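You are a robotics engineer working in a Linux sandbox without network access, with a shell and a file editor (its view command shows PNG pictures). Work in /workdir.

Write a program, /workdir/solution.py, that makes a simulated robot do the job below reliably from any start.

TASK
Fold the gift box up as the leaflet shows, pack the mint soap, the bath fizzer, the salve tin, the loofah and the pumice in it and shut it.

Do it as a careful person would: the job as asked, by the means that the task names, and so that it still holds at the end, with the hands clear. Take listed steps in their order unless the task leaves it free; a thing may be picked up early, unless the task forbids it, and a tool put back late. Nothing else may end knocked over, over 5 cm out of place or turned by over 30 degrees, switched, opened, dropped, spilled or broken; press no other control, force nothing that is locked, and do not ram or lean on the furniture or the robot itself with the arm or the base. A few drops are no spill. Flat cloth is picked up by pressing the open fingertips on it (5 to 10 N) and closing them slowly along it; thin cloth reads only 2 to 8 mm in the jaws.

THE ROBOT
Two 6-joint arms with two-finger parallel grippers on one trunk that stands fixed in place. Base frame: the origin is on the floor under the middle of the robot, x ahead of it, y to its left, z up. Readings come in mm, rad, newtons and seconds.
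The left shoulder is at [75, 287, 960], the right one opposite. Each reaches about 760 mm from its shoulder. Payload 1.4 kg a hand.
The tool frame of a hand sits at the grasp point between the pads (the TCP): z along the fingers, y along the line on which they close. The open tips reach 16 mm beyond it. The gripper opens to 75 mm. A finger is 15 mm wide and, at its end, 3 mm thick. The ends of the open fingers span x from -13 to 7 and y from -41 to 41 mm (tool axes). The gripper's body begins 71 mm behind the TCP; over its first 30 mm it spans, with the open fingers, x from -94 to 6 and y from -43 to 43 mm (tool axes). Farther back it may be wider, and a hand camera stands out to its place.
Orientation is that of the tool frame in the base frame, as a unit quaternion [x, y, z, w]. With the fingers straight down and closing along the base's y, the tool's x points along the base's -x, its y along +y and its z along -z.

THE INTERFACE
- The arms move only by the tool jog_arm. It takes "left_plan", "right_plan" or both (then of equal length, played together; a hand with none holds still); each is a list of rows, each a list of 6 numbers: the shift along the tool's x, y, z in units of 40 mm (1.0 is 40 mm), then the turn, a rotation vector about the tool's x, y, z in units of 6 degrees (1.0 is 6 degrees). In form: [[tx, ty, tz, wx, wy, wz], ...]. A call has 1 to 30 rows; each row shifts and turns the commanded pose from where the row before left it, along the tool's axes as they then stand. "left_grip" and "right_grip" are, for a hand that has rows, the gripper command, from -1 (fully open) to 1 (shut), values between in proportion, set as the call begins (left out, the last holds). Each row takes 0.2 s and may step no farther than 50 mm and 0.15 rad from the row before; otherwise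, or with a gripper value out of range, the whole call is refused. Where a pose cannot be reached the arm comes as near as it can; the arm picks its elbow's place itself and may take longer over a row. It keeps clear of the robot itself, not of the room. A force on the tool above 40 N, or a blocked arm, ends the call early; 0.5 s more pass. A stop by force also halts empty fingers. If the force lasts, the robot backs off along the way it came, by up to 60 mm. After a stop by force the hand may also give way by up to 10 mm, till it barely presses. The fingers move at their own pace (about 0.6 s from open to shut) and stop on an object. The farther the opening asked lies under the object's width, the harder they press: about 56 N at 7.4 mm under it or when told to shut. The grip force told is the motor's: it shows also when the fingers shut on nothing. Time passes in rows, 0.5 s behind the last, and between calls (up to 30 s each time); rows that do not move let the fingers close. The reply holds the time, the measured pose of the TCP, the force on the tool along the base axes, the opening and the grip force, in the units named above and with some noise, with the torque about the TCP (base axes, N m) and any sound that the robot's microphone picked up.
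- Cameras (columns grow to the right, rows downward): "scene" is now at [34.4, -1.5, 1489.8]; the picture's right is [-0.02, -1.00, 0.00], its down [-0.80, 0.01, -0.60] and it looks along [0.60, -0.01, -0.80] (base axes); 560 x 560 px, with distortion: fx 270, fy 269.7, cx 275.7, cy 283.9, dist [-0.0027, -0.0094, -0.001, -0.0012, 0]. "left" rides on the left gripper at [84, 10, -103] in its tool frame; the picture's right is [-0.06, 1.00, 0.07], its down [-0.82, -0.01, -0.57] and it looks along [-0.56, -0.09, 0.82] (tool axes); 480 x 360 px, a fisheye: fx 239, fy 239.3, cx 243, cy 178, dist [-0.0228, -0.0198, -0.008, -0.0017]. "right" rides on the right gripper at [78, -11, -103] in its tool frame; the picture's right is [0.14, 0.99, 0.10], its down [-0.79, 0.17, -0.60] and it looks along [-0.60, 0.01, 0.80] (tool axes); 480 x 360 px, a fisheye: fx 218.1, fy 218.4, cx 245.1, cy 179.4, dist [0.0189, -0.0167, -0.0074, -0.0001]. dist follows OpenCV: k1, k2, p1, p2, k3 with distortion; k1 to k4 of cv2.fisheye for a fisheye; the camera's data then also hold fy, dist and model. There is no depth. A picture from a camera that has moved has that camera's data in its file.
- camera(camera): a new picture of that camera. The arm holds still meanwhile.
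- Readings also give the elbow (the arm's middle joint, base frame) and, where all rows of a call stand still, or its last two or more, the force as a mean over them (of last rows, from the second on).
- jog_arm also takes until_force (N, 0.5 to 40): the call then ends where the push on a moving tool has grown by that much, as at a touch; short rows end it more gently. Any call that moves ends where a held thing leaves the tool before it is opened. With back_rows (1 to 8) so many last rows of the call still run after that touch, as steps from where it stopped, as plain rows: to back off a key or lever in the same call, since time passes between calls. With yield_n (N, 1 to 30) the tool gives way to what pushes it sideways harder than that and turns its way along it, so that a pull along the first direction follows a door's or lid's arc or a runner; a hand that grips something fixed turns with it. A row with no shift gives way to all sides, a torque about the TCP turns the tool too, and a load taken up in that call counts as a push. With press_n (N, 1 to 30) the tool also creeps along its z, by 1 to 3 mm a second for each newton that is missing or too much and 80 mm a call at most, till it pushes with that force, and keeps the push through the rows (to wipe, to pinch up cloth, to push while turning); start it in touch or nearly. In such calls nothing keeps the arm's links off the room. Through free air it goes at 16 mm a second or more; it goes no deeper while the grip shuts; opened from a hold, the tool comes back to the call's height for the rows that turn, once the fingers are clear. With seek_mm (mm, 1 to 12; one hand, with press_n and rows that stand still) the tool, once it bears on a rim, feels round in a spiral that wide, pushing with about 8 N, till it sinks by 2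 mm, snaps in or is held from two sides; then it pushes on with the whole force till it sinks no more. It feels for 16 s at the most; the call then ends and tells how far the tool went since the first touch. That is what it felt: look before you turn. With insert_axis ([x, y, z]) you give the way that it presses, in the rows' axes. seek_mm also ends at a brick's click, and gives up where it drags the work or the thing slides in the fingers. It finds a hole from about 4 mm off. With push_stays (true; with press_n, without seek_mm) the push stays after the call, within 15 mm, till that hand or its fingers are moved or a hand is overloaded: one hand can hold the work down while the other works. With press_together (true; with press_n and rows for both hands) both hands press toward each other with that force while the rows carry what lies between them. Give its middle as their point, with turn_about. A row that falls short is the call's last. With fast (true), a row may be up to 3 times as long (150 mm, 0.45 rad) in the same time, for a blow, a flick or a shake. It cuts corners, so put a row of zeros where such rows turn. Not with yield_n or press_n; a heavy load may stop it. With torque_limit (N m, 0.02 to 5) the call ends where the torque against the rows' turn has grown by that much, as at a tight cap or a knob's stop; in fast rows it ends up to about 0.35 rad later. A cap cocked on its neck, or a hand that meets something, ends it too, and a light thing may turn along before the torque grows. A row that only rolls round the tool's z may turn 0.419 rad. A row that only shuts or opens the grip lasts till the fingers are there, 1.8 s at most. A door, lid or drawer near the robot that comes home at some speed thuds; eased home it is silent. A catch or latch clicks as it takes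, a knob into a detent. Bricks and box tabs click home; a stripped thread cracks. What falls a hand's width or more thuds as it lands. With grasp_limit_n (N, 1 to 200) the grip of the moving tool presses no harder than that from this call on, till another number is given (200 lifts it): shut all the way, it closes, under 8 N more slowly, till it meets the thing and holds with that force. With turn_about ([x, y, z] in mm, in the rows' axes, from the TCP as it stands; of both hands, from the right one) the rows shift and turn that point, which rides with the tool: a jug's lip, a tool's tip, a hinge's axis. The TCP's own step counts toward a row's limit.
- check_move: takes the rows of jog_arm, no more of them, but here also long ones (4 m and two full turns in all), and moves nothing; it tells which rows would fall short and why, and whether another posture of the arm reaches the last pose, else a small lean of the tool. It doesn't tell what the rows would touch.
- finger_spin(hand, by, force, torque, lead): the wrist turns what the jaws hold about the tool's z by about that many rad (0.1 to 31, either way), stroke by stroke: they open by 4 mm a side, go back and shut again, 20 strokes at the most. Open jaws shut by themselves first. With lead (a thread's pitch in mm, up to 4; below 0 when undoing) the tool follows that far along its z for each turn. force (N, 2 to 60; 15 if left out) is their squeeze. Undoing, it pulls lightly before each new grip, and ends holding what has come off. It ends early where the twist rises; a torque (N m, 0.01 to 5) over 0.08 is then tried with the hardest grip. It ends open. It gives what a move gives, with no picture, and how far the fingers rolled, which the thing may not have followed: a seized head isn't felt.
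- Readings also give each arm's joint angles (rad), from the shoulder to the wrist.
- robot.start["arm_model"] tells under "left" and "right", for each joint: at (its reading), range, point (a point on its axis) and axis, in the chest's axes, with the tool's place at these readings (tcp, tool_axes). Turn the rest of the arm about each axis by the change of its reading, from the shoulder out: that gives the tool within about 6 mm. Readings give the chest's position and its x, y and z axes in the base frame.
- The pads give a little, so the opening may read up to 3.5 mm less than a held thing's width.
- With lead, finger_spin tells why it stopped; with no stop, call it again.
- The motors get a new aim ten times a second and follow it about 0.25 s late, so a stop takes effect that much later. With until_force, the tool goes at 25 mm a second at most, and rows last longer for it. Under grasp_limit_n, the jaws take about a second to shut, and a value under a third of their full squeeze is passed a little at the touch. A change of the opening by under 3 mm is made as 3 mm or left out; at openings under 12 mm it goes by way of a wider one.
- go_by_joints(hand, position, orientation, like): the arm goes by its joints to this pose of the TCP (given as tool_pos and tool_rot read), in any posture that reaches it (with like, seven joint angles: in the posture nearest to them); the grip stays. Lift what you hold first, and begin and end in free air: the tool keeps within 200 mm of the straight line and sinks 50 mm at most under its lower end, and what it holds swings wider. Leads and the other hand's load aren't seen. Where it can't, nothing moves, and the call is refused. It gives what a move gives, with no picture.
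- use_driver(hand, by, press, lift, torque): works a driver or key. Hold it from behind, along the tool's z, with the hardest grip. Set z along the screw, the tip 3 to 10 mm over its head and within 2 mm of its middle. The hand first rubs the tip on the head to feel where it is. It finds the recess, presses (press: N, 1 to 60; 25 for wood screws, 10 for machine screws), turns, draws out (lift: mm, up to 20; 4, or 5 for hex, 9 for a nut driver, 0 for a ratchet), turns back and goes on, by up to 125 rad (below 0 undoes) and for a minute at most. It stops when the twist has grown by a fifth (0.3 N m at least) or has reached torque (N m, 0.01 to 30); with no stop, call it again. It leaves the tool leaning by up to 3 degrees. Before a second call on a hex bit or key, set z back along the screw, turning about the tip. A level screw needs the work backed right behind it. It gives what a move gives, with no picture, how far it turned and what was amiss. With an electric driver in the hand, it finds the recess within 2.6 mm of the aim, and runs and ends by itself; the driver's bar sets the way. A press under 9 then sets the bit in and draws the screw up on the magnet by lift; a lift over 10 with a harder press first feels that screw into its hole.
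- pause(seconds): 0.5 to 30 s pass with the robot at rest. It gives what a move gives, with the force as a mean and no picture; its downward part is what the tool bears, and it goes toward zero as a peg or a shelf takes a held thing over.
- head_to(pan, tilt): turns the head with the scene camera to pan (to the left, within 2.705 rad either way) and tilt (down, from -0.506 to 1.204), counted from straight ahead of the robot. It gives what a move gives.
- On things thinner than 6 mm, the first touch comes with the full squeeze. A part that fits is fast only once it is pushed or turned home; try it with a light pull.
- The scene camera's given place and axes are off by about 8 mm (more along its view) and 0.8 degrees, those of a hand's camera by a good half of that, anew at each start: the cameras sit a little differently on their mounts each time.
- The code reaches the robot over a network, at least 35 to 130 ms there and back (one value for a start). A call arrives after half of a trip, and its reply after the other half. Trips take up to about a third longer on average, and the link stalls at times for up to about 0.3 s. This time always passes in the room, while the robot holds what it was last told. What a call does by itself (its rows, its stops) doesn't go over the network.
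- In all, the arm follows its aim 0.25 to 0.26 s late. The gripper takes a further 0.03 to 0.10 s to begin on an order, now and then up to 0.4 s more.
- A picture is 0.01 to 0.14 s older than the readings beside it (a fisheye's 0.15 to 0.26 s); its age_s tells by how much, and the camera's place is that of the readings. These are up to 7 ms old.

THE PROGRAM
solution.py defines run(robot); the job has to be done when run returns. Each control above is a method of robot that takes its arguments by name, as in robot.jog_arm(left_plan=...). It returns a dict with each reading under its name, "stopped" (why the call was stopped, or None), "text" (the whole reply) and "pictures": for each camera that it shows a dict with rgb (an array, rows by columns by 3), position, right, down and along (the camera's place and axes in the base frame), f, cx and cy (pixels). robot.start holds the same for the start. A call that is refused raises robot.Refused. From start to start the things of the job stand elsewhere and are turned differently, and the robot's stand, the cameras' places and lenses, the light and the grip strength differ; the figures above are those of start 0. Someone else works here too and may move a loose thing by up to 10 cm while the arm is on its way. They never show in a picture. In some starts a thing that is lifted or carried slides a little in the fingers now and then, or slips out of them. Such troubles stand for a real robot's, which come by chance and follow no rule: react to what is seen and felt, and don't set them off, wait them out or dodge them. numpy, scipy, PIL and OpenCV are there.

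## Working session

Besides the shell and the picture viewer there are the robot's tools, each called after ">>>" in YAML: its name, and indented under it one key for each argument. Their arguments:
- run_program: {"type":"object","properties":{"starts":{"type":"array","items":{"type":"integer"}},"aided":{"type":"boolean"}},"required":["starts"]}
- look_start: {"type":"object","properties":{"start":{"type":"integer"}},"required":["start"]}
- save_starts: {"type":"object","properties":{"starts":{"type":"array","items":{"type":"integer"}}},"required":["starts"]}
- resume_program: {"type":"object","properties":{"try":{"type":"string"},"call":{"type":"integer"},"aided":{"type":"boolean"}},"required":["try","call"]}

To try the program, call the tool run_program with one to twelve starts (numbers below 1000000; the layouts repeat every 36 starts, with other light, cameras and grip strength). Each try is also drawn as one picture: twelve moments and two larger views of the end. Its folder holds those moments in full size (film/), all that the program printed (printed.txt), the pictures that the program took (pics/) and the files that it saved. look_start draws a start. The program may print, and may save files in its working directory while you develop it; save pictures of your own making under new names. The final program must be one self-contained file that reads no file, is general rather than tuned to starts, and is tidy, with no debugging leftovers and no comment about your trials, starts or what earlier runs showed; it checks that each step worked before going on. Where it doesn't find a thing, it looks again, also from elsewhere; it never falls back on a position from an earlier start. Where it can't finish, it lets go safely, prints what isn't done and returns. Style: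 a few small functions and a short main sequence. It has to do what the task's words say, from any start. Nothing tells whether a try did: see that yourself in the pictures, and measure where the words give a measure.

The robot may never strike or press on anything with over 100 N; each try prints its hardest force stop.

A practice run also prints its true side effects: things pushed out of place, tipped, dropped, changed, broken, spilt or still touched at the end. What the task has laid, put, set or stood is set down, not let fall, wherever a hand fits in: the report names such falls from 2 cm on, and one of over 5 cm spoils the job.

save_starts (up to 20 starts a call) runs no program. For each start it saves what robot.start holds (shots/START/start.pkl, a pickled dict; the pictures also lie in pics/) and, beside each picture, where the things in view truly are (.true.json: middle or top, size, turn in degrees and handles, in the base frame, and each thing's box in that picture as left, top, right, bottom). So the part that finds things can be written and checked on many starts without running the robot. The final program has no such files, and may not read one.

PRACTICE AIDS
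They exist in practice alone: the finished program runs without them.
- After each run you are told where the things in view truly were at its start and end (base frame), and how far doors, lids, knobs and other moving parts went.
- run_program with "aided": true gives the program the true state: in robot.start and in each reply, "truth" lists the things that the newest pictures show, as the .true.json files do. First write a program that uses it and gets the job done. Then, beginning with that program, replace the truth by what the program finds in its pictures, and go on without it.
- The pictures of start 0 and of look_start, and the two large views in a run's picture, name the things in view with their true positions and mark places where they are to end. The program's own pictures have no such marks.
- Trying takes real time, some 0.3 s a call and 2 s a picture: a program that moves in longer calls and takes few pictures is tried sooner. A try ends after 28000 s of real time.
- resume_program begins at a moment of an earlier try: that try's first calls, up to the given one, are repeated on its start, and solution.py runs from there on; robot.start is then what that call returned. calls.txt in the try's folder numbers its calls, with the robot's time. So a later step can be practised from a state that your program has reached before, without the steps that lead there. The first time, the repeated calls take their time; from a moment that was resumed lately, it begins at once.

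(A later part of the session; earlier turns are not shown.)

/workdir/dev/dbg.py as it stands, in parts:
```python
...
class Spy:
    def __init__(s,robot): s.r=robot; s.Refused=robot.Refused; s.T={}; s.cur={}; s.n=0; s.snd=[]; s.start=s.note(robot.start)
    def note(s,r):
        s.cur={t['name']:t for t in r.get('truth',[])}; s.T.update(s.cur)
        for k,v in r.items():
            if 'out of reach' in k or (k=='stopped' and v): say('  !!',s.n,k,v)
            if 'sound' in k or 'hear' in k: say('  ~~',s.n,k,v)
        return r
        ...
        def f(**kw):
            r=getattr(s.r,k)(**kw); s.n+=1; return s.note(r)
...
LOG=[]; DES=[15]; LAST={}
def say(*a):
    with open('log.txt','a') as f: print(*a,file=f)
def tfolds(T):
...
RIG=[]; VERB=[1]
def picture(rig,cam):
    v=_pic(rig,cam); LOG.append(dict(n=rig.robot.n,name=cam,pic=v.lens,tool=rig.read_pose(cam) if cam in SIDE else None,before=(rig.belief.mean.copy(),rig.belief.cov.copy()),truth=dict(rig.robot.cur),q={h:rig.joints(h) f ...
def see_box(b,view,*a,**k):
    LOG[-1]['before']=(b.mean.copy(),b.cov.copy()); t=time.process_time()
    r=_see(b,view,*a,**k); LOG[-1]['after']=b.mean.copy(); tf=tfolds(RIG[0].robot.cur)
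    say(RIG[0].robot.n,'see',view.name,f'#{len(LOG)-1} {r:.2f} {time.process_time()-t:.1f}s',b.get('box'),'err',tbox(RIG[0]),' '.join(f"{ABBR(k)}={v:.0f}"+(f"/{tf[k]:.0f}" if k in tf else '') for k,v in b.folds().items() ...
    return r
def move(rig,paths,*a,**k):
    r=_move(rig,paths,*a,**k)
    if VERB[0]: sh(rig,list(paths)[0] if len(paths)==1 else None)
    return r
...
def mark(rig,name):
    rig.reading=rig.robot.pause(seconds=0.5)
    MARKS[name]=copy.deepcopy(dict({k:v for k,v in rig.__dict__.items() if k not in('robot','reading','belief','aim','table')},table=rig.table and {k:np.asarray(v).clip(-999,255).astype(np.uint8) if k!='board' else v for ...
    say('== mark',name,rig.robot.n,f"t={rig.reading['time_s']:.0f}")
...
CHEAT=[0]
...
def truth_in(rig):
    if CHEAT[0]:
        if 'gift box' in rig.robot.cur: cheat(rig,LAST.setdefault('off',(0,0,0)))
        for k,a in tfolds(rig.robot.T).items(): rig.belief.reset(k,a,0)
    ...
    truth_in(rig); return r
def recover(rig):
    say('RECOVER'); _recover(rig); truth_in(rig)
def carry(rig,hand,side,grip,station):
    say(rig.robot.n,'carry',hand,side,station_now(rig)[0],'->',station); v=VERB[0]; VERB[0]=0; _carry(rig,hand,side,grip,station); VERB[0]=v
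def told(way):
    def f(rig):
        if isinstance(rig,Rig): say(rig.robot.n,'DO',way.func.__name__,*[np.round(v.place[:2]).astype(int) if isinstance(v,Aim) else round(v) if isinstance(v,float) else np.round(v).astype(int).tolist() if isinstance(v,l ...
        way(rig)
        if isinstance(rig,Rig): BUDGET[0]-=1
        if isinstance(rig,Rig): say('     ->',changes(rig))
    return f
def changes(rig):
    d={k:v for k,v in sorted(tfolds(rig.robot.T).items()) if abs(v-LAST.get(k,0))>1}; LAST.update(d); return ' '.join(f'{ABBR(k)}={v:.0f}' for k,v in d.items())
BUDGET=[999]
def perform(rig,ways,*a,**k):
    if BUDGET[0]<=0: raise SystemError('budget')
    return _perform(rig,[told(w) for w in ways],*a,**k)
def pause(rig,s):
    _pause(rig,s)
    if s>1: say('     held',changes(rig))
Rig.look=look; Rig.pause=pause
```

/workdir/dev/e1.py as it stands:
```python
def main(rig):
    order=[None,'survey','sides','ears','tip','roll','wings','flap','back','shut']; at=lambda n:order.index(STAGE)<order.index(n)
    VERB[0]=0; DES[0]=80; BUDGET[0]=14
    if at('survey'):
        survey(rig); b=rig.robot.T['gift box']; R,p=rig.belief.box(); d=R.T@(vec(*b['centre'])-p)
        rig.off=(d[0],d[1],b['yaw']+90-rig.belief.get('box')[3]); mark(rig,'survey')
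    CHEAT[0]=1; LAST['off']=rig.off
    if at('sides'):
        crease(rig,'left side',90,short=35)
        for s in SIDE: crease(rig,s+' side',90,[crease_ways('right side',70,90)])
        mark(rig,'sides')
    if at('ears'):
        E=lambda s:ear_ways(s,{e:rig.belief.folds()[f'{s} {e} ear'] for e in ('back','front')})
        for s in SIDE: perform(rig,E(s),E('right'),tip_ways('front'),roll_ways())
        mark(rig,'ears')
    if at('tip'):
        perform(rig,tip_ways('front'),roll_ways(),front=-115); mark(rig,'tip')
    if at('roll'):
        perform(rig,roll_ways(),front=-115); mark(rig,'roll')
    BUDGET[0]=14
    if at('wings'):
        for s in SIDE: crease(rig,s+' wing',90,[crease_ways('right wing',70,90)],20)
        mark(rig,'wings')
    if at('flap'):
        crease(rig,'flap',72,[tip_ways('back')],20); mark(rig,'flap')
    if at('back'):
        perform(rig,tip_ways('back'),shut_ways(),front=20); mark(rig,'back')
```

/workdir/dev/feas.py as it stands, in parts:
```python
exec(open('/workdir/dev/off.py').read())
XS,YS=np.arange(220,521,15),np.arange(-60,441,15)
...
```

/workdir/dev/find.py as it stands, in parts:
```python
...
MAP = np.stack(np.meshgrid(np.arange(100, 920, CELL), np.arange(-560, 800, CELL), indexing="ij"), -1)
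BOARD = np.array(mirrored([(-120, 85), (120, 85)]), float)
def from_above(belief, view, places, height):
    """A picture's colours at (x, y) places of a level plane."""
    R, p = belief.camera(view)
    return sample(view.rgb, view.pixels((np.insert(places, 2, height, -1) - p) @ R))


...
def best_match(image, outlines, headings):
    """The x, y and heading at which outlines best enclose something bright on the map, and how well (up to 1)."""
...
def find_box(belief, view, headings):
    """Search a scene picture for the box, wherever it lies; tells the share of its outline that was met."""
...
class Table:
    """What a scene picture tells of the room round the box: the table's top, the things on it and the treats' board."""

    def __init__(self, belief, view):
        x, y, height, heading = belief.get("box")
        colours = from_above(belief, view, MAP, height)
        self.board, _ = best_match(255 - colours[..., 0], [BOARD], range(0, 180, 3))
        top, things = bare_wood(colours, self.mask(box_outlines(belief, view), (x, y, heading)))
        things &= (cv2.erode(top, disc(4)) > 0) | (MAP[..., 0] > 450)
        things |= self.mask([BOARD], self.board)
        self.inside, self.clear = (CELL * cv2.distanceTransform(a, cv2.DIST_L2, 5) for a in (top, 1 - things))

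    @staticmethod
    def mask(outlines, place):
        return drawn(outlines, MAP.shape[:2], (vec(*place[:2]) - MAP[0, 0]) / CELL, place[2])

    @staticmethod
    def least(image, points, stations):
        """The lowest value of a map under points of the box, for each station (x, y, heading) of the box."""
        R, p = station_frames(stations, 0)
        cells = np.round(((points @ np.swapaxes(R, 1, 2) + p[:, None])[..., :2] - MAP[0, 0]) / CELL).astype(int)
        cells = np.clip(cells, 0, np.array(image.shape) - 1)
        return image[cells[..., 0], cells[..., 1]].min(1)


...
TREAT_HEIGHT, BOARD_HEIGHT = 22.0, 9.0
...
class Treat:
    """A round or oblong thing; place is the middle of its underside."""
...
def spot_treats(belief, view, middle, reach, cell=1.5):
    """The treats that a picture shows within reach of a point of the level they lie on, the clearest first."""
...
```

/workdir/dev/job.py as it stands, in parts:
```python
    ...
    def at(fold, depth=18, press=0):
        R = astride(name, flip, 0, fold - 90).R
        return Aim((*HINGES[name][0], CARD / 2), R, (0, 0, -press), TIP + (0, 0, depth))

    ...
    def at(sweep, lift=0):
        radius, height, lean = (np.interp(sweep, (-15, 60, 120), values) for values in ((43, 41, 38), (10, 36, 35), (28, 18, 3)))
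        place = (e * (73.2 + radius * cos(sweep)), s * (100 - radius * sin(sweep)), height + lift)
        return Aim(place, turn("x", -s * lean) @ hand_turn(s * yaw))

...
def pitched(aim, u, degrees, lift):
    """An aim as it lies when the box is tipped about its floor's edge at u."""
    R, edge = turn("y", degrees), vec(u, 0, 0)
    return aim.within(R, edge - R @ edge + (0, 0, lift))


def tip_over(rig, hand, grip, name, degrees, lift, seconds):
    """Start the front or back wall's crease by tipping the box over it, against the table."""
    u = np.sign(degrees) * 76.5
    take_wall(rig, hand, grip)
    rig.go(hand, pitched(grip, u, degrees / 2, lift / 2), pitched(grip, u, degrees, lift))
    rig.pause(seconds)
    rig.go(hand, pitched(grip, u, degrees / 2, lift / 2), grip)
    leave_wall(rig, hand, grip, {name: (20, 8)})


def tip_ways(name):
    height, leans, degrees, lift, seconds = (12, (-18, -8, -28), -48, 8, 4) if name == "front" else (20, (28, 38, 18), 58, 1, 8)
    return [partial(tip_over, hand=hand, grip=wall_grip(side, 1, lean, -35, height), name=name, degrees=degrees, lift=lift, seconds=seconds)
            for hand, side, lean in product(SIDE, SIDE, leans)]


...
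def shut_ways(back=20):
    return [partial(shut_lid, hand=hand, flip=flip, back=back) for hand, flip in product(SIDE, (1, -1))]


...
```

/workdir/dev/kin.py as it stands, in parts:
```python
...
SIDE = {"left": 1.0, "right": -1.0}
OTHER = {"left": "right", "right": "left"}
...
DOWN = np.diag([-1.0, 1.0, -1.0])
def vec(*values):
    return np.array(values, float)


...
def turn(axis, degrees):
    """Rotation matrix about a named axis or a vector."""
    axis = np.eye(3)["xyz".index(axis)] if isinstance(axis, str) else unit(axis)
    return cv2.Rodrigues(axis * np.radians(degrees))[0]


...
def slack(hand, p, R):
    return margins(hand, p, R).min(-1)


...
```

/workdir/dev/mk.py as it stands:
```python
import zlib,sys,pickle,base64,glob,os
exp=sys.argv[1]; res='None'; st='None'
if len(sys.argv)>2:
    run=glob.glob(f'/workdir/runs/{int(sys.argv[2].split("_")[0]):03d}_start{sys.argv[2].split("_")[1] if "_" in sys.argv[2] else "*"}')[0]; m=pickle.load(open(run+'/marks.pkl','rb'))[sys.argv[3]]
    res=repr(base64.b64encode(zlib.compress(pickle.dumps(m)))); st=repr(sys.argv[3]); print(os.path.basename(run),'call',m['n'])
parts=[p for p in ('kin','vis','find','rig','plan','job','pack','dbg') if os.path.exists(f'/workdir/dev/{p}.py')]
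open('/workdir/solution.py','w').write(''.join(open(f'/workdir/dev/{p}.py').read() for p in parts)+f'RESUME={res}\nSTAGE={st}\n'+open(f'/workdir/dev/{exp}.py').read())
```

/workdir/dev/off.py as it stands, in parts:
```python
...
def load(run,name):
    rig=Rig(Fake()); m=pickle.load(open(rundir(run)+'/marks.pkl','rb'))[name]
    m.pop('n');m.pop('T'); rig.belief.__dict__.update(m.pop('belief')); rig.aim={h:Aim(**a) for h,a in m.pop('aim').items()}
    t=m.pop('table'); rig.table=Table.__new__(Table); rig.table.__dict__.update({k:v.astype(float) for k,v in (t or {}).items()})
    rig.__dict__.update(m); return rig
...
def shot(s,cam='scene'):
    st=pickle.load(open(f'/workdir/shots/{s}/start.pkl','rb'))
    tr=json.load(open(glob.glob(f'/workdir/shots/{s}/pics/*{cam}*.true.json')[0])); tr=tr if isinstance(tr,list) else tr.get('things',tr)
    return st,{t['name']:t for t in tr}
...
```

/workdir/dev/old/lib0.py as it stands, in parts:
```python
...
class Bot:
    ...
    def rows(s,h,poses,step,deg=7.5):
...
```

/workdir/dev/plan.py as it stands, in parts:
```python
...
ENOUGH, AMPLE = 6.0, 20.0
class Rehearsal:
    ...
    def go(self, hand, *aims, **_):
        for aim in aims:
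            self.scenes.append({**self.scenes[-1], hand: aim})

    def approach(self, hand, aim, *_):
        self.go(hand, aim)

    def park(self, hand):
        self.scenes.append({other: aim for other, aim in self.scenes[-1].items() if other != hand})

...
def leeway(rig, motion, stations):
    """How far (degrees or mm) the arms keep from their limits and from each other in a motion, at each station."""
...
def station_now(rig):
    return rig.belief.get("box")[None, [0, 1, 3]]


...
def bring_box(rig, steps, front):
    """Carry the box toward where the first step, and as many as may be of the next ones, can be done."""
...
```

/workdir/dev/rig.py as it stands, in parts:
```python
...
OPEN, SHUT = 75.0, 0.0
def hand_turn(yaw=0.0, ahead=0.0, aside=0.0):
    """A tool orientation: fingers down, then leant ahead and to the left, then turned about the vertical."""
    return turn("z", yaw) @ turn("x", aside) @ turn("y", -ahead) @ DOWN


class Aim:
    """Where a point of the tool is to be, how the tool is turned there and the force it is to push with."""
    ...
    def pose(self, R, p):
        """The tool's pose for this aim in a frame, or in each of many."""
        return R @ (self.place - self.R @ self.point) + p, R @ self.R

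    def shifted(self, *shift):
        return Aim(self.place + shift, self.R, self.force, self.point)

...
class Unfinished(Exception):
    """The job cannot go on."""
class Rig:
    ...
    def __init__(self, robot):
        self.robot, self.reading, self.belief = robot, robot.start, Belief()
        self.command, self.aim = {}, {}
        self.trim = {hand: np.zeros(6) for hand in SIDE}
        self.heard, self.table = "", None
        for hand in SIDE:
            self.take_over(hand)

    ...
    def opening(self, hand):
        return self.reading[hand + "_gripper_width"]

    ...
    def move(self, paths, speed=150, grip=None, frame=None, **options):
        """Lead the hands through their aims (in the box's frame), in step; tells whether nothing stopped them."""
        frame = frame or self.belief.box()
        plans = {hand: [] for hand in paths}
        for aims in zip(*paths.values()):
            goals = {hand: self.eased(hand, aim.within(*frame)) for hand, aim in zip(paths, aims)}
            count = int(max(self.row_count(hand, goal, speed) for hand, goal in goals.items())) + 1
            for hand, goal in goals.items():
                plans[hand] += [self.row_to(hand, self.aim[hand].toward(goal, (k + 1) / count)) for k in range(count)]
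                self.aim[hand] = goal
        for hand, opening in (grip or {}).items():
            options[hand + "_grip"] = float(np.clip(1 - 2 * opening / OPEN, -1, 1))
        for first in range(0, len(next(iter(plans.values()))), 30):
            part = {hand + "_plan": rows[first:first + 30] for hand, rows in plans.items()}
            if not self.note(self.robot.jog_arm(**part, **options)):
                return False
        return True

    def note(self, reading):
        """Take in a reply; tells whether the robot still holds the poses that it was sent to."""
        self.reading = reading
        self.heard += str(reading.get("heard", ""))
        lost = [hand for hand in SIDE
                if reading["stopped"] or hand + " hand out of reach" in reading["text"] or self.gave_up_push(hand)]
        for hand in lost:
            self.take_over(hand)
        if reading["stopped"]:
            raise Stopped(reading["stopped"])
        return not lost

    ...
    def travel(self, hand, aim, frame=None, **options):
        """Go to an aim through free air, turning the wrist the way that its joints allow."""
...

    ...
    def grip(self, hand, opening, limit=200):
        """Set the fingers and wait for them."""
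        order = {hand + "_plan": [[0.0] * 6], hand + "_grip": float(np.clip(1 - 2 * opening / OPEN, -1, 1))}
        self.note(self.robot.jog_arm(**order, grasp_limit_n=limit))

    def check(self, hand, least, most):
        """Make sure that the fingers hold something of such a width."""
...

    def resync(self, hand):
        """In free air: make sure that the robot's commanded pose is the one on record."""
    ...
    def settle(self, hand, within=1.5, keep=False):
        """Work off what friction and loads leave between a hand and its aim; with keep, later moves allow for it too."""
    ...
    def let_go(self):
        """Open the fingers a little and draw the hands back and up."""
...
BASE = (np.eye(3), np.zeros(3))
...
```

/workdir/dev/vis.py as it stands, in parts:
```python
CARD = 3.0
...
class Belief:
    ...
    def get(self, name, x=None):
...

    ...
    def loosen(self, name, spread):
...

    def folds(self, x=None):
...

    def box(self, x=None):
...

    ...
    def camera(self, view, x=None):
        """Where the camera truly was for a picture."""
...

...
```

```bash
cd /workdir; cat > dev/pack.py <<'E'


TREAT_COUNT = 5
GRASP = vec(0, 0, 6)
PLACES = np.array(list(product(np.arange(-33, 48, 4), np.arange(-60, 61, 4), [CARD])))


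def finger_points(aim, opening):
    """Points on the outer edges of the fingers."""
    z = np.arange(16.0, -60, -6)
    y = opening / 2 + np.interp(-z, (-16, 8, 28, 48), (3, 5.5, 14, 23))
    points = np.concatenate([np.c_[x + 0 * z, s * y, z] for x in (6, z - 21) for s in (1, -1)])
    return (points - aim.point) @ aim.R.T + aim.place


def clearance(points, treats):
    """How far sets of points keep from the treats and from the box's walls."""
    u, v, w = np.moveaxis(points, -1, 0)
    rooms = [np.maximum(abs(np.maximum(abs(u - 1) - 74, abs(v) - 98)) - 4, w - 54)]
    rooms += [np.maximum(treat.room(points), w - treat.place[2] - 26) for treat in treats]
    return np.min(rooms, (0, -1))


def treat_grip(place, yaw, ahead, aside):
    return Aim(place + (0, 0, 13 + abs(aside) / 2), hand_turn(yaw, ahead, aside), point=GRASP)


def reach_left(rig, hand, aim, shifts):
    """What the arm has to spare at an aim and above it, for each of some shifts."""
    box_R, box_p = rig.belief.box()
    p, R = aim.pose(box_R, box_p)
    p, R = p + shifts @ box_R.T, np.broadcast_to(R, (len(shifts), 3, 3))
    return np.minimum(slack(hand, p, R), slack(hand, p + (0, 0, 65), R)) - 5


def best_pick(rig, hand, lean, treat, others):
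    """The score and the aim of the best grip with a lean; an oblong treat is best taken across."""
    def rated(skew):
        aim = treat_grip(treat.place, treat.heading + skew, *lean)
        room = clearance(finger_points(aim, span(treat, aim) + 20), others)
        return min(reach_left(rig, hand, aim, np.zeros((1, 3)))[0], 6) + min(room, 4) - (span(treat, aim) - treat.width) / 2, aim

    return max(map(rated, range(0, 360, 15)), key=lambda pick: pick[0])


def span(treat, aim):
    """The treat's size between the fingers."""
    return treat.width + (treat.length - treat.width) * abs(aim.R[:, 1] @ turn("z", treat.heading)[:, 0])


def best_put(rig, hand, lean, treat, lengthwise, packed):
    """The score and the aim of the best free place in the box, corners first, and the treat as it will lie there."""
    def rated(yaw):
        aim, heading = treat_grip(vec(0, 0, 0), yaw, *lean), yaw + 90 * lengthwise
        end = turn("z", heading)[:, 0] * (treat.length - treat.width) / 2
        fits = (abs(PLACES - (7, 0, 0)) + abs(end) + treat.width / 2 <= (58, 78, 99)).all(1)
        fingers = finger_points(aim, (treat.length if lengthwise else treat.width) + 8)
        rooms = [clearance(PLACES[:, None] + fingers, packed), reach_left(rig, hand, aim, PLACES)]
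        rooms += [other.room(PLACES + way * end) - treat.width / 2 + 3 for other in packed for way in (1, -1)]
        score = np.min(rooms, 0).clip(max=5) + 0.08 * abs(PLACES - (7, 0, 0)).sum(1) - 99 * ~fits
        place = PLACES[score.argmax()]
        return score.max(), aim.shifted(*place), Treat(place, heading, treat.length, treat.width)

    return max(map(rated, range(0, 360, 15)), key=lambda put: put[0])


def plan_transfer(rig, treat, others, packed):
    """The hand, the aims for picking and putting and the treat's new place; the hand keeps its lean, so the treat stays level."""
    best = (-np.inf,)
    for ahead, aside, hand in product((0, 10, -10, 20, -20, 30, -30, 38), (0, 8, -8), ("right", "left")):
        score, pick = best_pick(rig, hand, (ahead, aside), treat, others + packed)
        score -= 0.08 * abs(ahead) + 0.25 * abs(aside)
        if score + 13 > best[0]:
            lengthwise = span(treat, pick) > treat.width + 0.9 * (treat.length - treat.width)
            more, put, laid = best_put(rig, hand, (ahead, aside), treat, lengthwise, packed)
            if score + more > best[0]:
                best = (score + more, hand, pick, put, laid)
    return best[1:]


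def seen_treats(rig, view, middle, reach):
    """The treats that a picture shows round a place, in the box's frame, each on the level it lies on."""
    (R, p), eye = rig.belief.box(), rig.belief.camera(view)[1]
    treats = spot_treats(rig.belief, view, R @ vec(*middle[:2], BOARD_HEIGHT) + p, reach, 2 if reach > 200 else 1.5)
    for treat in treats:
        on_board = (abs((treat.place - (*rig.table.board[:2], 0)) @ turn("z", rig.table.board[2]))[:2] < BOARD.max(0)).all()
        ray = treat.place + (0, 0, TREAT_HEIGHT) - eye
        treat.place = R.T @ (treat.place - (0 if on_board else BOARD_HEIGHT - 2) * ray / ray[2] - p)
        treat.heading -= rig.belief.get("box")[3]
    return [treat for treat in treats if treat.score > 0.5]


def loose_treats(rig, packed, mistaken):
    """The treats that are not packed yet, seen from the head or else with a hand's camera."""
    def unknown(treats):
        return [treat for treat in treats if all(other.room(treat.place) > 0 for other in packed + mistaken)]

    view = overview(rig)
    rig.table.find_board(rig.belief, view)
    R, p = rig.belief.box()
    board = R.T @ (vec(*rig.table.board[:2], p[2]) - p)
    treats = [treat for treat in unknown(seen_treats(rig, view, 0.6 * board, 380)) if treat.score > 0.62]
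    for share in (0, 0.4, 0.8, 1.1):
        if not treats:
            rig.travel("right", Aim(p + R @ (share * board) + (40, 0, 150), DOWN), BASE, grip=OPEN)
            treats = unknown(seen_treats(rig, rig.picture("right"), share * board, 150))
    return treats[:TREAT_COUNT - len(packed)]


def transfer(rig, treat, hand, pick, put):
    """Take a treat with a gentle grip, carry it over the wall and set it down."""
    size = span(treat, pick)
    rig.park(OTHER[hand])
    rig.travel(hand, pick.shifted(0, 0, 65), grip=size + 20)
    rig.go(hand, pick.shifted(0, 0, 28))
    rig.settle(hand)
    rig.go(hand, pick)
    rig.grip(hand, SHUT, 10)
    rig.check(hand, 12, size + 6)
    rig.go(hand, pick.shifted(0, 0, 67 - treat.place[2]))
    rig.travel(hand, put.shifted(0, 0, 64))
    rig.go(hand, put.shifted(0, 0, 28))
    rig.settle(hand)
    rig.go(hand, put, speed=80)
    rig.check(hand, 12, size + 6)
    rig.grip(hand, max(treat.width, rig.opening(hand)) + 8)
    rig.go(hand, put.shifted(0, 0, 90))


def pack(rig):
    """Put the treats in the box, the biggest first."""
    packed, mistaken = [], []
    for _ in range(4 * TREAT_COUNT):
        try:
            treats = loose_treats(rig, packed, mistaken)
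            if not treats:
                mistaken.clear()
                continue
            treat = max(treats, key=lambda treat: treat.length)
            others = [other for other in treats if other is not treat]
            hand, pick, _, _ = plan_transfer(rig, treat, others, packed)
            rig.park(OTHER[hand])
            rig.travel(hand, pick.shifted(0, 0, 80), grip=OPEN, speed=220, grasp_limit_n=200)
            rig.resync(hand)
            near = seen_treats(rig, rig.picture(hand), treat.place, 22)
            if not near:
                mistaken.append(treat)
                continue
            *way, laid = plan_transfer(rig, near[0], others, packed)
            transfer(rig, near[0], *way)
            packed.append(laid)
        except Stopped:
            rig.let_go()
        if len(packed) == TREAT_COUNT:
            return
    raise Unfinished(f"only {len(packed)} of the {TREAT_COUNT} treats are in the box")


def look_into(rig, yaw):
    rig.approach("right", Aim((15, 0, 100), hand_turn(yaw, 12)))


def pack_ways():
    return [partial(look_into, yaw=yaw) for yaw in (-30, 0, 30, 60)]
E
python3 - <<'E'
s=open('/workdir/dev/find.py').read()
s=s.replace('''        self.board, _ = best_match(255 - colours[..., 0], [BOARD], range(0, 180, 3))
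''','''        self.find_board(belief, view)
''').replace('''    @staticmethod
    def mask''','''    def find_board(self, belief, view):
        red = from_above(belief, view, MAP, belief.get("box")[2] + BOARD_HEIGHT)[..., 0]
        self.board, _ = best_match(255 - red, [BOARD], range(0, 180, 3))

    @staticmethod
    def mask''')
open('/workdir/dev/find.py','w').write(s)
s=open('/workdir/dev/plan.py').read()
s=s[:s.index("def recover")]+'''def overview(rig):
    """Take the hands out of the way and find the box anew from the head; gives the picture."""
    for hand in SIDE:
        rig.park(hand)
    view = rig.picture("scene")
    rig.belief.loosen("box", (8, 8, 0, 2.5))
    if rig.belief.see_box(view, 0.7) < 0.7:
        find_box(rig.belief, view, rig.belief.get("box")[3] + np.arange(-60, 61, 3))
    return view


def recover(rig):
    rig.let_go()
    overview(rig)
'''
open('/workdir/dev/plan.py','w').write(s)
s=open('/workdir/dev/dbg.py').read()
s+='''_overview=overview; _transfer=transfer
ITEMS=('pumice','mint soap','loofah','salve tin','bath fizzer')
def overview(rig):
    m=(rig.belief.mean.copy(),rig.belief.cov.copy()); v=_overview(rig)
    if CHEAT[0]: rig.belief.mean,rig.belief.cov=m; truth_in(rig)
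    return v
def nearest(rig,place):
    R,p=rig.belief.box(); c=[(np.linalg.norm((d:=R.T@(vec(*t['centre'])-p)-place)[:2]),n,d,t) for n,t in rig.robot.cur.items() if n in ITEMS]
    if not c: return ''
    _,n,d,t=min(c); return f"{n[:4]} {np.round(d).astype(int)} y{(t.get('yaw',0)-rig.belief.get('box')[3])%180:.0f}"+(f" tilt{t['tilt']}" if t.get('tilt') else '')
def transfer(rig,t,hand,pick,put):
    say(rig.robot.n,'take',hand,np.round(t.place).astype(int),f'{t.length}x{t.width} y{t.heading%180:.0f} s{t.score:.2f} lean{np.degrees(np.arccos(-pick.R[2,2])):.0f}',nearest(rig,t.place))
    _transfer(rig,t,hand,pick,put); say('   put',np.round(put.place).astype(int),nearest(rig,put.place))
'''
open('/workdir/dev/dbg.py','w').write(s)
s=open('/workdir/dev/e1.py').read()
s=s.replace("tip_ways('back'),shut_ways(),front=20","tip_ways('back'),pack_ways(),shut_ways(),front=20").replace("'back','shut'","'back','pack','shut'")+'''    BUDGET[0]=8
    if at('pack'):
        if max(leeway(rig,w,station_now(rig))[0] for w in shut_ways())<ENOUGH: bring_box(rig,[shut_ways(),pack_ways()],-76)
        perform(rig,pack_ways(),shut_ways(),front=-76); pack(rig); mark(rig,'pack')
    if at('shut'):
        perform(rig,shut_ways(rig.belief.folds()['back']),front=-76); overview(rig); mark(rig,'shut')
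'''
open('/workdir/dev/e1.py','w').write(s)
E
cat > /tmp/t.py <<'E'
exec(open('/workdir/dev/off.py').read())
import time
rig=load(82,'flap'); rig.belief.mean[rig.belief.at['box']]=[336,134,735,80]; R,p=rig.belief.box()
for s in (0,2,5,6,7,9,11,12,21,24,27,31):
    T={**shot(s,'right')[1],**shot(s)[1]}; it=[]
    for n in ITEMS:
        t=T[n]; sz=t.get('size',[52,52]); c=R.T@(vec(*t['centre'])-p); it.append(Treat((c[0],c[1],9),t.get('yaw',0)-80,sz[0],sz[1] if n[0] in 'pm' else sz[0]))
    packed=[]; o=[]; t0=time.time()
    while it:
        t=it.pop(0); h,pick,put,laid=plan_transfer(rig,t,it,packed); z=np.zeros((1,3))
        o.append(f"{h[0]}L{np.degrees(np.arccos(-pick.R[2,2])):.0f} r{min(reach_left(rig,h,pick,z)[0],reach_left(rig,h,put,z)[0]):.0f} c{min(9,clearance(finger_points(pick,span(t,pick)+20),it)):.0f}/{clearance(finger_points(put,t.width+8),packed):.0f} k{span(t,pick)-t.width:.0f} ({laid.place[0]:.0f},{laid.place[1]:.0f})"); packed.append(laid)
    print(s,' | '.join(o),f'{time.time()-t0:.0f}s')
E
python3 /tmp/t.py; python3 dev/mk.py e1 82_27 flap
```

```text
0 rL0 r6 c7/9 k0 (-25,52) | rL30 r14 c4/5 k0 (-29,-52) | rL30 r25 c9/5 k0 (35,44) | rL30 r22 c9/5 k0 (43,-40) | rL0 r5 c9/6 k0 (-21,0) 10s
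2 rL10 r9 c9/6 k0 (-25,-48) | rL0 r6 c5/9 k9 (-25,52) | lL13 r7 c6/5 k0 (39,52) | rL30 r11 c9/5 k0 (35,-48) | rL0 r5 c9/5 k0 (-17,4) 13s
5 rL0 r5 c9/6 k0 (-25,48) | lL31 r11 c3/10 k0 (-29,-48) | lL8 r14 c5/8 k0 (39,48) | lL0 r10 c7/6 k0 (43,-48) | rL20 r5 c9/5 k0 (23,-8) 11s
6 rL10 r6 c9/5 k0 (-21,48) | lL30 r34 c9/5 k0 (-21,-52) | rL30 r10 c9/5 k0 (35,44) | lL8 r8 c9/7 k0 (39,-52) | lL38 r12 c9/5 k0 (15,-8) 9s
7 rL0 r5 c9/6 k0 (-25,48) | lL0 r13 c5/5 k5 (35,-52) | lL0 r7 c6/6 k0 (-25,-40) | lL0 r9 c2/6 k0 (39,48) | rL8 r9 c9/3 k0 (35,-4) 10s
9 lL39 r12 c9/12 k0 (-21,-52) | rL0 r5 c9/6 k0 (-25,48) | rL20 r21 c9/6 k0 (35,40) | lL21 r7 c9/6 k0 (43,-56) | rL20 r9 c9/5 k0 (-21,-4) 11s
11 rL0 r5 c7/6 k0 (-25,48) | rL30 r11 c9/5 k0 (-29,-48) | rL20 r21 c6/6 k0 (35,40) | rL30 r18 c9/5 k0 (35,-48) | rL20 r17 c9/4 k0 (-1,0) 8s
12 lL0 r5 c9/6 k0 (-25,48) | rL0 r9 c9/5 k0 (-25,-48) | rL20 r21 c9/6 k0 (35,40) | rL30 r22 c9/5 k0 (43,-40) | lL0 r8 c9/3 k0 (-5,0) 13s
21 rL39 r-1 c9/7 k16 (-21,56) | rL20 r13 c9/5 k0 (-25,-48) | rL20 r6 c9/6 k0 (35,40) | rL38 r7 c9/5 k0 (43,-52) | rL0 r9 c9/6 k0 (-21,12) 8s
24 lL8 r8 c9/6 k0 (-29,44) | rL0 r5 c1/5 k0 (-29,-52) | lL0 r8 c9/6 k0 (39,-40) | rL20 r11 c9/6 k0 (35,44) | rL0 r4 c9/3 k0 (-13,-8) 12s
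27 rL0 r5 c9/6 k0 (-25,48) | rL0 r5 c9/5 k0 (-29,-52) | lL8 r12 c9/7 k0 (39,-48) | rL20 r19 c9/6 k0 (35,40) | rL10 r18 c9/5 k0 (-21,-4) 10s
31 rL10 r11 c9/6 k0 (-25,-48) | rL0 r6 c9/9 k0 (-25,52) | rL20 r18 c9/6 k0 (35,40) | lL0 r8 c9/6 k0 (39,-48) | rL0 r7 c9/4 k0 (-9,4) 11s
082_start27 call 509
```

```bash
cd /workdir; sed -i 's/score -= 0.08 \* abs(ahead) + 0.25 \* abs(aside)/score -= 0.13 * abs(ahead) + 0.25 * abs(aside) + (hand == "left")/' dev/pack.py; python3 dev/mk.py e1 82_27 flap
```

```text
082_start27 call 509
```

>>> resume_program:
  try: "082_start27"
  call: 509
  aided: true

```text
start 27: the program ran to its end; ended at 953 s after 164 calls; force stops 0; side effects: none; picture: runs/084_start27/film.png
truly, at the start (base frame, mm): gift box middle [368.0, 120.0, 733.0], turned -84.0 degrees; mint soap middle [384.0, -274.0, 752.0], turned 57.0 degrees; gift box inside top [370.0, 121.0, 735.0], turned -84.0 degrees; bath fizzer middle [412.0, -210.0, 752.0], turned -143.0 degrees; salve tin middle [305.0, -267.0, 752.0], turned -82.0 degrees; loofah middle [333.0, -169.0, 753.0]; pumice middle [378.0, -97.0, 753.0], turned 0.0 degrees; gift box front wall middle [267.0, 110.0, 733.0], turned to -0.0 degrees (shut 90.0, open 0.0); gift box wall top middle [240.0, 107.0, 733.0], turned to -0.0 degrees (shut 90.0, open 0.0); gift box inner wall middle [212.0, 104.0, 733.0], turned to -0.0 degrees (shut 90.0, open 0.0); treats board middle [362.0, -198.0, 736.0], turned 159.0 degrees; gift box right front ear middle [279.0, -11.0, 733.0], turned to -0.0 degrees (shut 90.0, open 0.0); gift box right side middle [381.0, 0.0, 733.0], turned to 0.0 degrees (shut 90.0, open 0.0); gift box left front ear middle [253.0, 230.0, 733.0],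 turned to -0.0 degrees (shut 90.0, open 0.0); gift box left side middle [355.0, 241.0, 733.0], turned to 0.0 degrees (shut 90.0, open 0.0); gift box back wall middle [469.0, 131.0, 733.0], turned to -0.0 degrees (shut 90.0, open 0.0)
truly, at the end (base frame, mm): gift box middle [327.0, 102.0, 733.0], turned -2.0 degrees; mint soap middle [277.0, 75.0, 746.0], turned 37.0 degrees; gift box inside top [327.0, 104.0, 735.0], turned -2.0 degrees; bath fizzer middle [324.0, 79.0, 745.0], turned -144.0 degrees; salve tin middle [283.0, 122.0, 745.0], turned -22.0 degrees; loofah middle [377.0, 131.0, 746.0]; pumice middle [375.0, 73.0, 747.0], turned 149.0 degrees; gift box lid flap middle [331.0, 240.0, 915.0], turned to 72.1 degrees (shut 90.0, open 0.0); gift box lid middle [331.0, 236.0, 835.0], turned to 30.9 degrees (shut 90.0, open 0.0); gift box left lid wing middle [238.0, 221.0, 843.0], turned to 90.3 degrees (shut 90.0, open 0.0); treats board middle [362.0, -198.0, 736.0], turned 159.0 degrees; gift box right lid wing middle [422.0, 216.0, 843.0], turned to 89.6 degrees (shut 90.0, open 0.0); gift box back wall middle [330.0, 197.0, 750.0], turned to 42.3 degrees (shut 90.0, open 0.0); gift box left back ear middle [260.0, 179.0, 758.0], turned to 85.5 degrees (shut 90.0, open 0.0); gift box right back ear middle [398.0, 175.0, 758.0], turned to 85.4 degrees (shut 90.0, open 0.0)
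truly, parts that move: gift box front wall turns from 90 (shut) to 0 (open) degrees: -0 at the start, -0 to 89.5 on the way, 89.4 at the end; gift box wall top turns from 90 (shut) to 0 (open) degrees: -0 at the start, -0 to 83.4 on the way, 83.4 at the end; gift box inner wall turns from 90 (shut) to 0 (open) degrees: -0 at the start, -0 to 98.6 on the way, 95.7 at the end; gift box right front ear turns from 90 (shut) to 0 (open) degrees: -0 at the start, -0 to -0 on the way, -0 at the end; gift box right side turns from 90 (shut) to 0 (open) degrees: 0 at the start, 0 to 91.5 on the way, 89.1 at the end; gift box left front ear turns from 90 (shut) to 0 (open) degrees: -0 at the start, -0 to 89.6 on the way, 89.6 at the end; gift box left side turns from 90 (shut) to 0 (open) degrees: 0 at the start, 0 to 90.3 on the way, 89.2 at the end; gift box back wall turns from 90 (shut) to 0 (open) degrees: -0 at the start, -0 to 90.5 on the way, 42.3 at the end
```

```bash
cd /workdir; dev/L | cut -c1-200
```

```text
509 DO tip_over left [-35 -96] back 58 1 8 @ [263 211 70]
 held back=22 flap=72 front=90 inner=99 lbe=83 lfe=90 ls=90 lw=90 rbe=80 rfe=90 rs=89 rw=90 top=80
 -> back=6 rs=90
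== mark back 524 t=730
524 carry left right [269.4 215. 69.7] -> [324. 115. 90.]
538 DO look_into -30 @ [321 114 91]
 -> lid=3 rbe=82 rs=92
545 see scene #5 0.73 0.5s [335. 119.9 732.2 91.2] err [-3 10 -1] -1.2 front=90 top=80 inner=99 back=5/5 lid=3/3 flap=71/71 ls=90 lfe=90 lbe=83/83 lw=90/90 rs=92 rfe=90 rbe=82/82 rw=90/90
549 take right [-214 -49 9] 58x38 y89 s0.83 lean0 pumi [2 -5 12] y89
 put [-25 -48 16] pumi [-1 -1 -1] y60
565 see scene #7 0.74 0.4s [335. 120. 732.2 91.2] err [-3 10 -1] -1.2 front=90 top=80 inner=99 back=5/5 lid=3/3 flap=71/71 ls=90 lfe=90 lbe=83/83 lw=90/90 rs=92 rfe=90 rbe=82/82 rw=90/90
569 take right [-395 -55 9] 53x35 y149 s0.91 lean0 mint [6 -3 11] y146
 put [-25 52 16] mint [2 -6 -2] y132
585 see scene #9 0.75 0.4s [334.7 120. 732.2 91.1] err [-3 10 -1] -1.1 front=90 top=80 inner=99 back=5/5 lid=3/3 flap=71/71 ls=90 lfe=90 lbe=83/83 lw=90/90 rs=92 rfe=90 rbe=82/82 rw=90/90
589 take left [-282 -7 9] 51x51 y89 s0.88 lean8 loof [-2 -1 12] y89
 put [39 -48 20] loof [-6 -4 -6] y89
606 see scene #11 0.75 0.4s [334.7 120.1 732.2 91.1] err [-3 10 -1] -1.1 front=90 top=80 inner=99 back=5/5 lid=3/3 flap=71/71 ls=90 lfe=90 lbe=83/83 lw=90/90 rs=92 rfe=90 rbe=82/82 rw=90/90
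610 take right [-383 25 9] 44x44 y89 s0.87 lean10 salv [2 -4 11] y8
 put [23 44 16] salv [-2 -4 -3] y68
625 see scene #13 0.74 0.4s [334.6 120. 732.2 91.1] err [-3 10 -1] -1.1 front=90 top=80 inner=99 back=5/5 lid=3/3 flap=71/71 ls=90 lfe=90 lbe=83/83 lw=90/90 rs=92 rfe=90 rbe=82/82 rw=90/90
629 take right [-329 -83 9] 41x41 y89 s0.92 lean0 bath [3 -4 11] y126
 put [-21 4 16] bath [0 -5 -3] y126
== mark pack 645 t=913
645 DO shut_lid left 1 5 @ [321 114 91]
 !! 662 stopped stopped in row 3 (right hand): the held thing left the tool; the commanded pose is now the measured one
RECOVER
670 see scene #16 0.64 0.4s [321.1 114.4 731.9 90.7] err [-12 -6 0] -2.7 front=90 top=80 inner=99 back=5/42 lid=3/31 flap=71/72 ls=90 lfe=90 lbe=83/86 lw=90/90 rs=92 rfe=90 rbe=82/85 rw=90/90
670 see scene #16 0.65 0.5s [789.3 59.1 732. 87.7] err [25 464 0] 0.3 front=90 top=80 inner=99 back=5/42 lid=3/31 flap=71/72 ls=90 lfe=90 lbe=83/86 lw=90/90 rs=92 rfe=90 rbe=82/85 rw=90/90
672 see scene #17 0.76 0.4s [334.2 103.9 731.5 89.2] err [-2 7 0] -1.2 front=89 top=83 inner=96 back=42/42 lid=31/31 flap=72/72 ls=89 lfe=90 lbe=86/86 lw=90/90 rs=89 rfe=90 rbe=85/85 rw=90/90
== mark shut 673 t=953
```

```bash
cd /workdir; python3 - <<'E'
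s=open('dev/job.py').read()
s=s.replace("(20, (28, 38, 18), 58, 1, 8)","(13, (28, 38, 18), 62, 6, 8)")
s=s.replace("rig.go(hand, pitched(grip, u, degrees / 2, lift / 2), pitched(grip, u, degrees, lift))","rig.go(hand, *[pitched(grip, u, share * degrees, lift) for share in (0.2, 0.45, 0.7, 1)], speed=60)")
open('dev/job.py','w').write(s)
s=open('dev/rig.py').read()
s=s.replace('''        plans = {hand: [] for hand in paths}
        for aims in zip(*paths.values()):''','''        plans, stages = {hand: [] for hand in paths}, []
        for stage, aims in enumerate(zip(*paths.values())):''')
s=s.replace('''            for hand, goal in goals.items():
                plans[hand] +=''','''            stages += [stage] * count
            for hand, goal in goals.items():
                plans[hand] +=''')
a=s.index("        for hand, opening in (grip or {}).items():"); b=s.index("    def note")
s=s[:a]+'''        for hand, opening in (grip or {}).items():
            options.update(self.grip_order(hand, opening))
        for first in range(0, len(stages), 30):
            part = {hand + "_plan": rows[first:first + 30] for hand, rows in plans.items()}
            if not self.note(self.robot.jog_arm(**part, **options)):
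                row = re.search(r"row (\\d+)", self.reading["stopped"] or "")
                rest = row and {hand: aims[stages[first + int(row[1]) - 1]:] for hand, aims in paths.items()}
                return bool(rest) and self.move(rest, speed, None, frame, **options)
        return True

    def grip_order(self, hand, opening):
        self.asked[hand] = opening
        return {hand + "_grip": float(np.clip(1 - 2 * opening / OPEN, -1, 1))}

'''+s[b:]
s=s.replace('''        if reading["stopped"]:
            raise''','''        harmless = any(f"({hand} hand): the held thing left" in str(reading["stopped"]) and self.asked[hand] > 10 for hand in SIDE)
        if reading["stopped"] and not harmless:
            raise''')
s=s.replace('''        order = {hand + "_plan": [[0.0] * 6], hand + "_grip": float(np.clip(1 - 2 * opening / OPEN, -1, 1))}
        self.note(self.robot.jog_arm(**order, grasp_limit_n=limit))''','''        self.note(self.robot.jog_arm(**{hand + "_plan": [[0.0] * 6]}, **self.grip_order(hand, opening), grasp_limit_n=limit))''')
s=s.replace("self.command, self.aim = {}, {}","self.command, self.aim, self.asked = {}, {}, dict.fromkeys(SIDE, OPEN)")
open('dev/rig.py','w').write(s)
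s=open('dev/kin.py').read()
open('dev/kin.py','w').write("import re\n"+s)
s=open('dev/dbg.py').read()
s=s.replace("def say(*a):\n    with open('log.txt','a') as f: print(*a,file=f)","def say(*a,nl='\\n'):\n    with open('log.txt','a') as f: print(nl+str(a[0]),*a[1:],file=f,end=' ')")
s=s.replace("say('     ->',changes(rig))","say('->',changes(rig),nl='')").replace("say('     held',changes(rig))","say('(',changes(rig,9),')',nl='')").replace("def changes(rig):","def changes(rig,th=2):").replace("if abs(v-LAST.get(k,0))>1}; LAST","if abs(v-LAST.get(k,0))>th}; LAST")
s=s.replace("say('   put',np.round(put.place).astype(int),nearest(rig,put.place))","say('put',np.round(put.place[:2]).astype(int),nearest(rig,put.place)[4:],nl='')")
s=s.replace("'DO',way.func.__name__,","way.func.__name__.split('_')[0],").replace("for v in way.keywords.values()],'@',np.round(station_now(rig)[0]).astype(int))","for k,v in way.keywords.items() if k in('hand','name','side','yaw')])")
s=s.replace("station_now(rig)[0],'->',station)","np.round(station_now(rig)[0]).astype(int),'>',station.astype(int))")
s=s.replace("truth=dict(rig.robot.cur),","truth=dict(rig.robot.cur),T=dict(rig.robot.T),off=getattr(rig,'off',None),where=[f.name for f in traceback.extract_stack()[-7:-1]],")
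s=s.replace("""for k,v in b.folds().items() if abs(v)>1 or abs(tf.get(k,0))>2))""","""for k,v in b.folds().items() if abs(tf.get(k,v)-v)>3))""")
s=s.replace("    say(RIG[0].robot.n,'see',","    if not CHEAT[0] and r<SEE[0]: say(RIG[0].robot.n,'see',").replace("RIG=[];","SEE=[0.9]; RIG=[];")
open('dev/dbg.py','w').write(s)
E
cat > dev/L <<'E'
#!/bin/bash
for d in $(ls -d /workdir/runs/* | tail -${1:-1}); do echo; echo "##### $(basename $d)"; sed 's/  */ /g; s/\[ /[/g; s/ \]/]/g; s/( /(/g; s/ )/)/g; s/left/L/g; s/right/R/g' $d/log.txt | cut -c1-${2:-210}; done
E
sed -i 's/BUDGET\[0\]=14/BUDGET[0]=20/' dev/e1.py; python3 dev/mk.py e1
```

```text
(no output)
```

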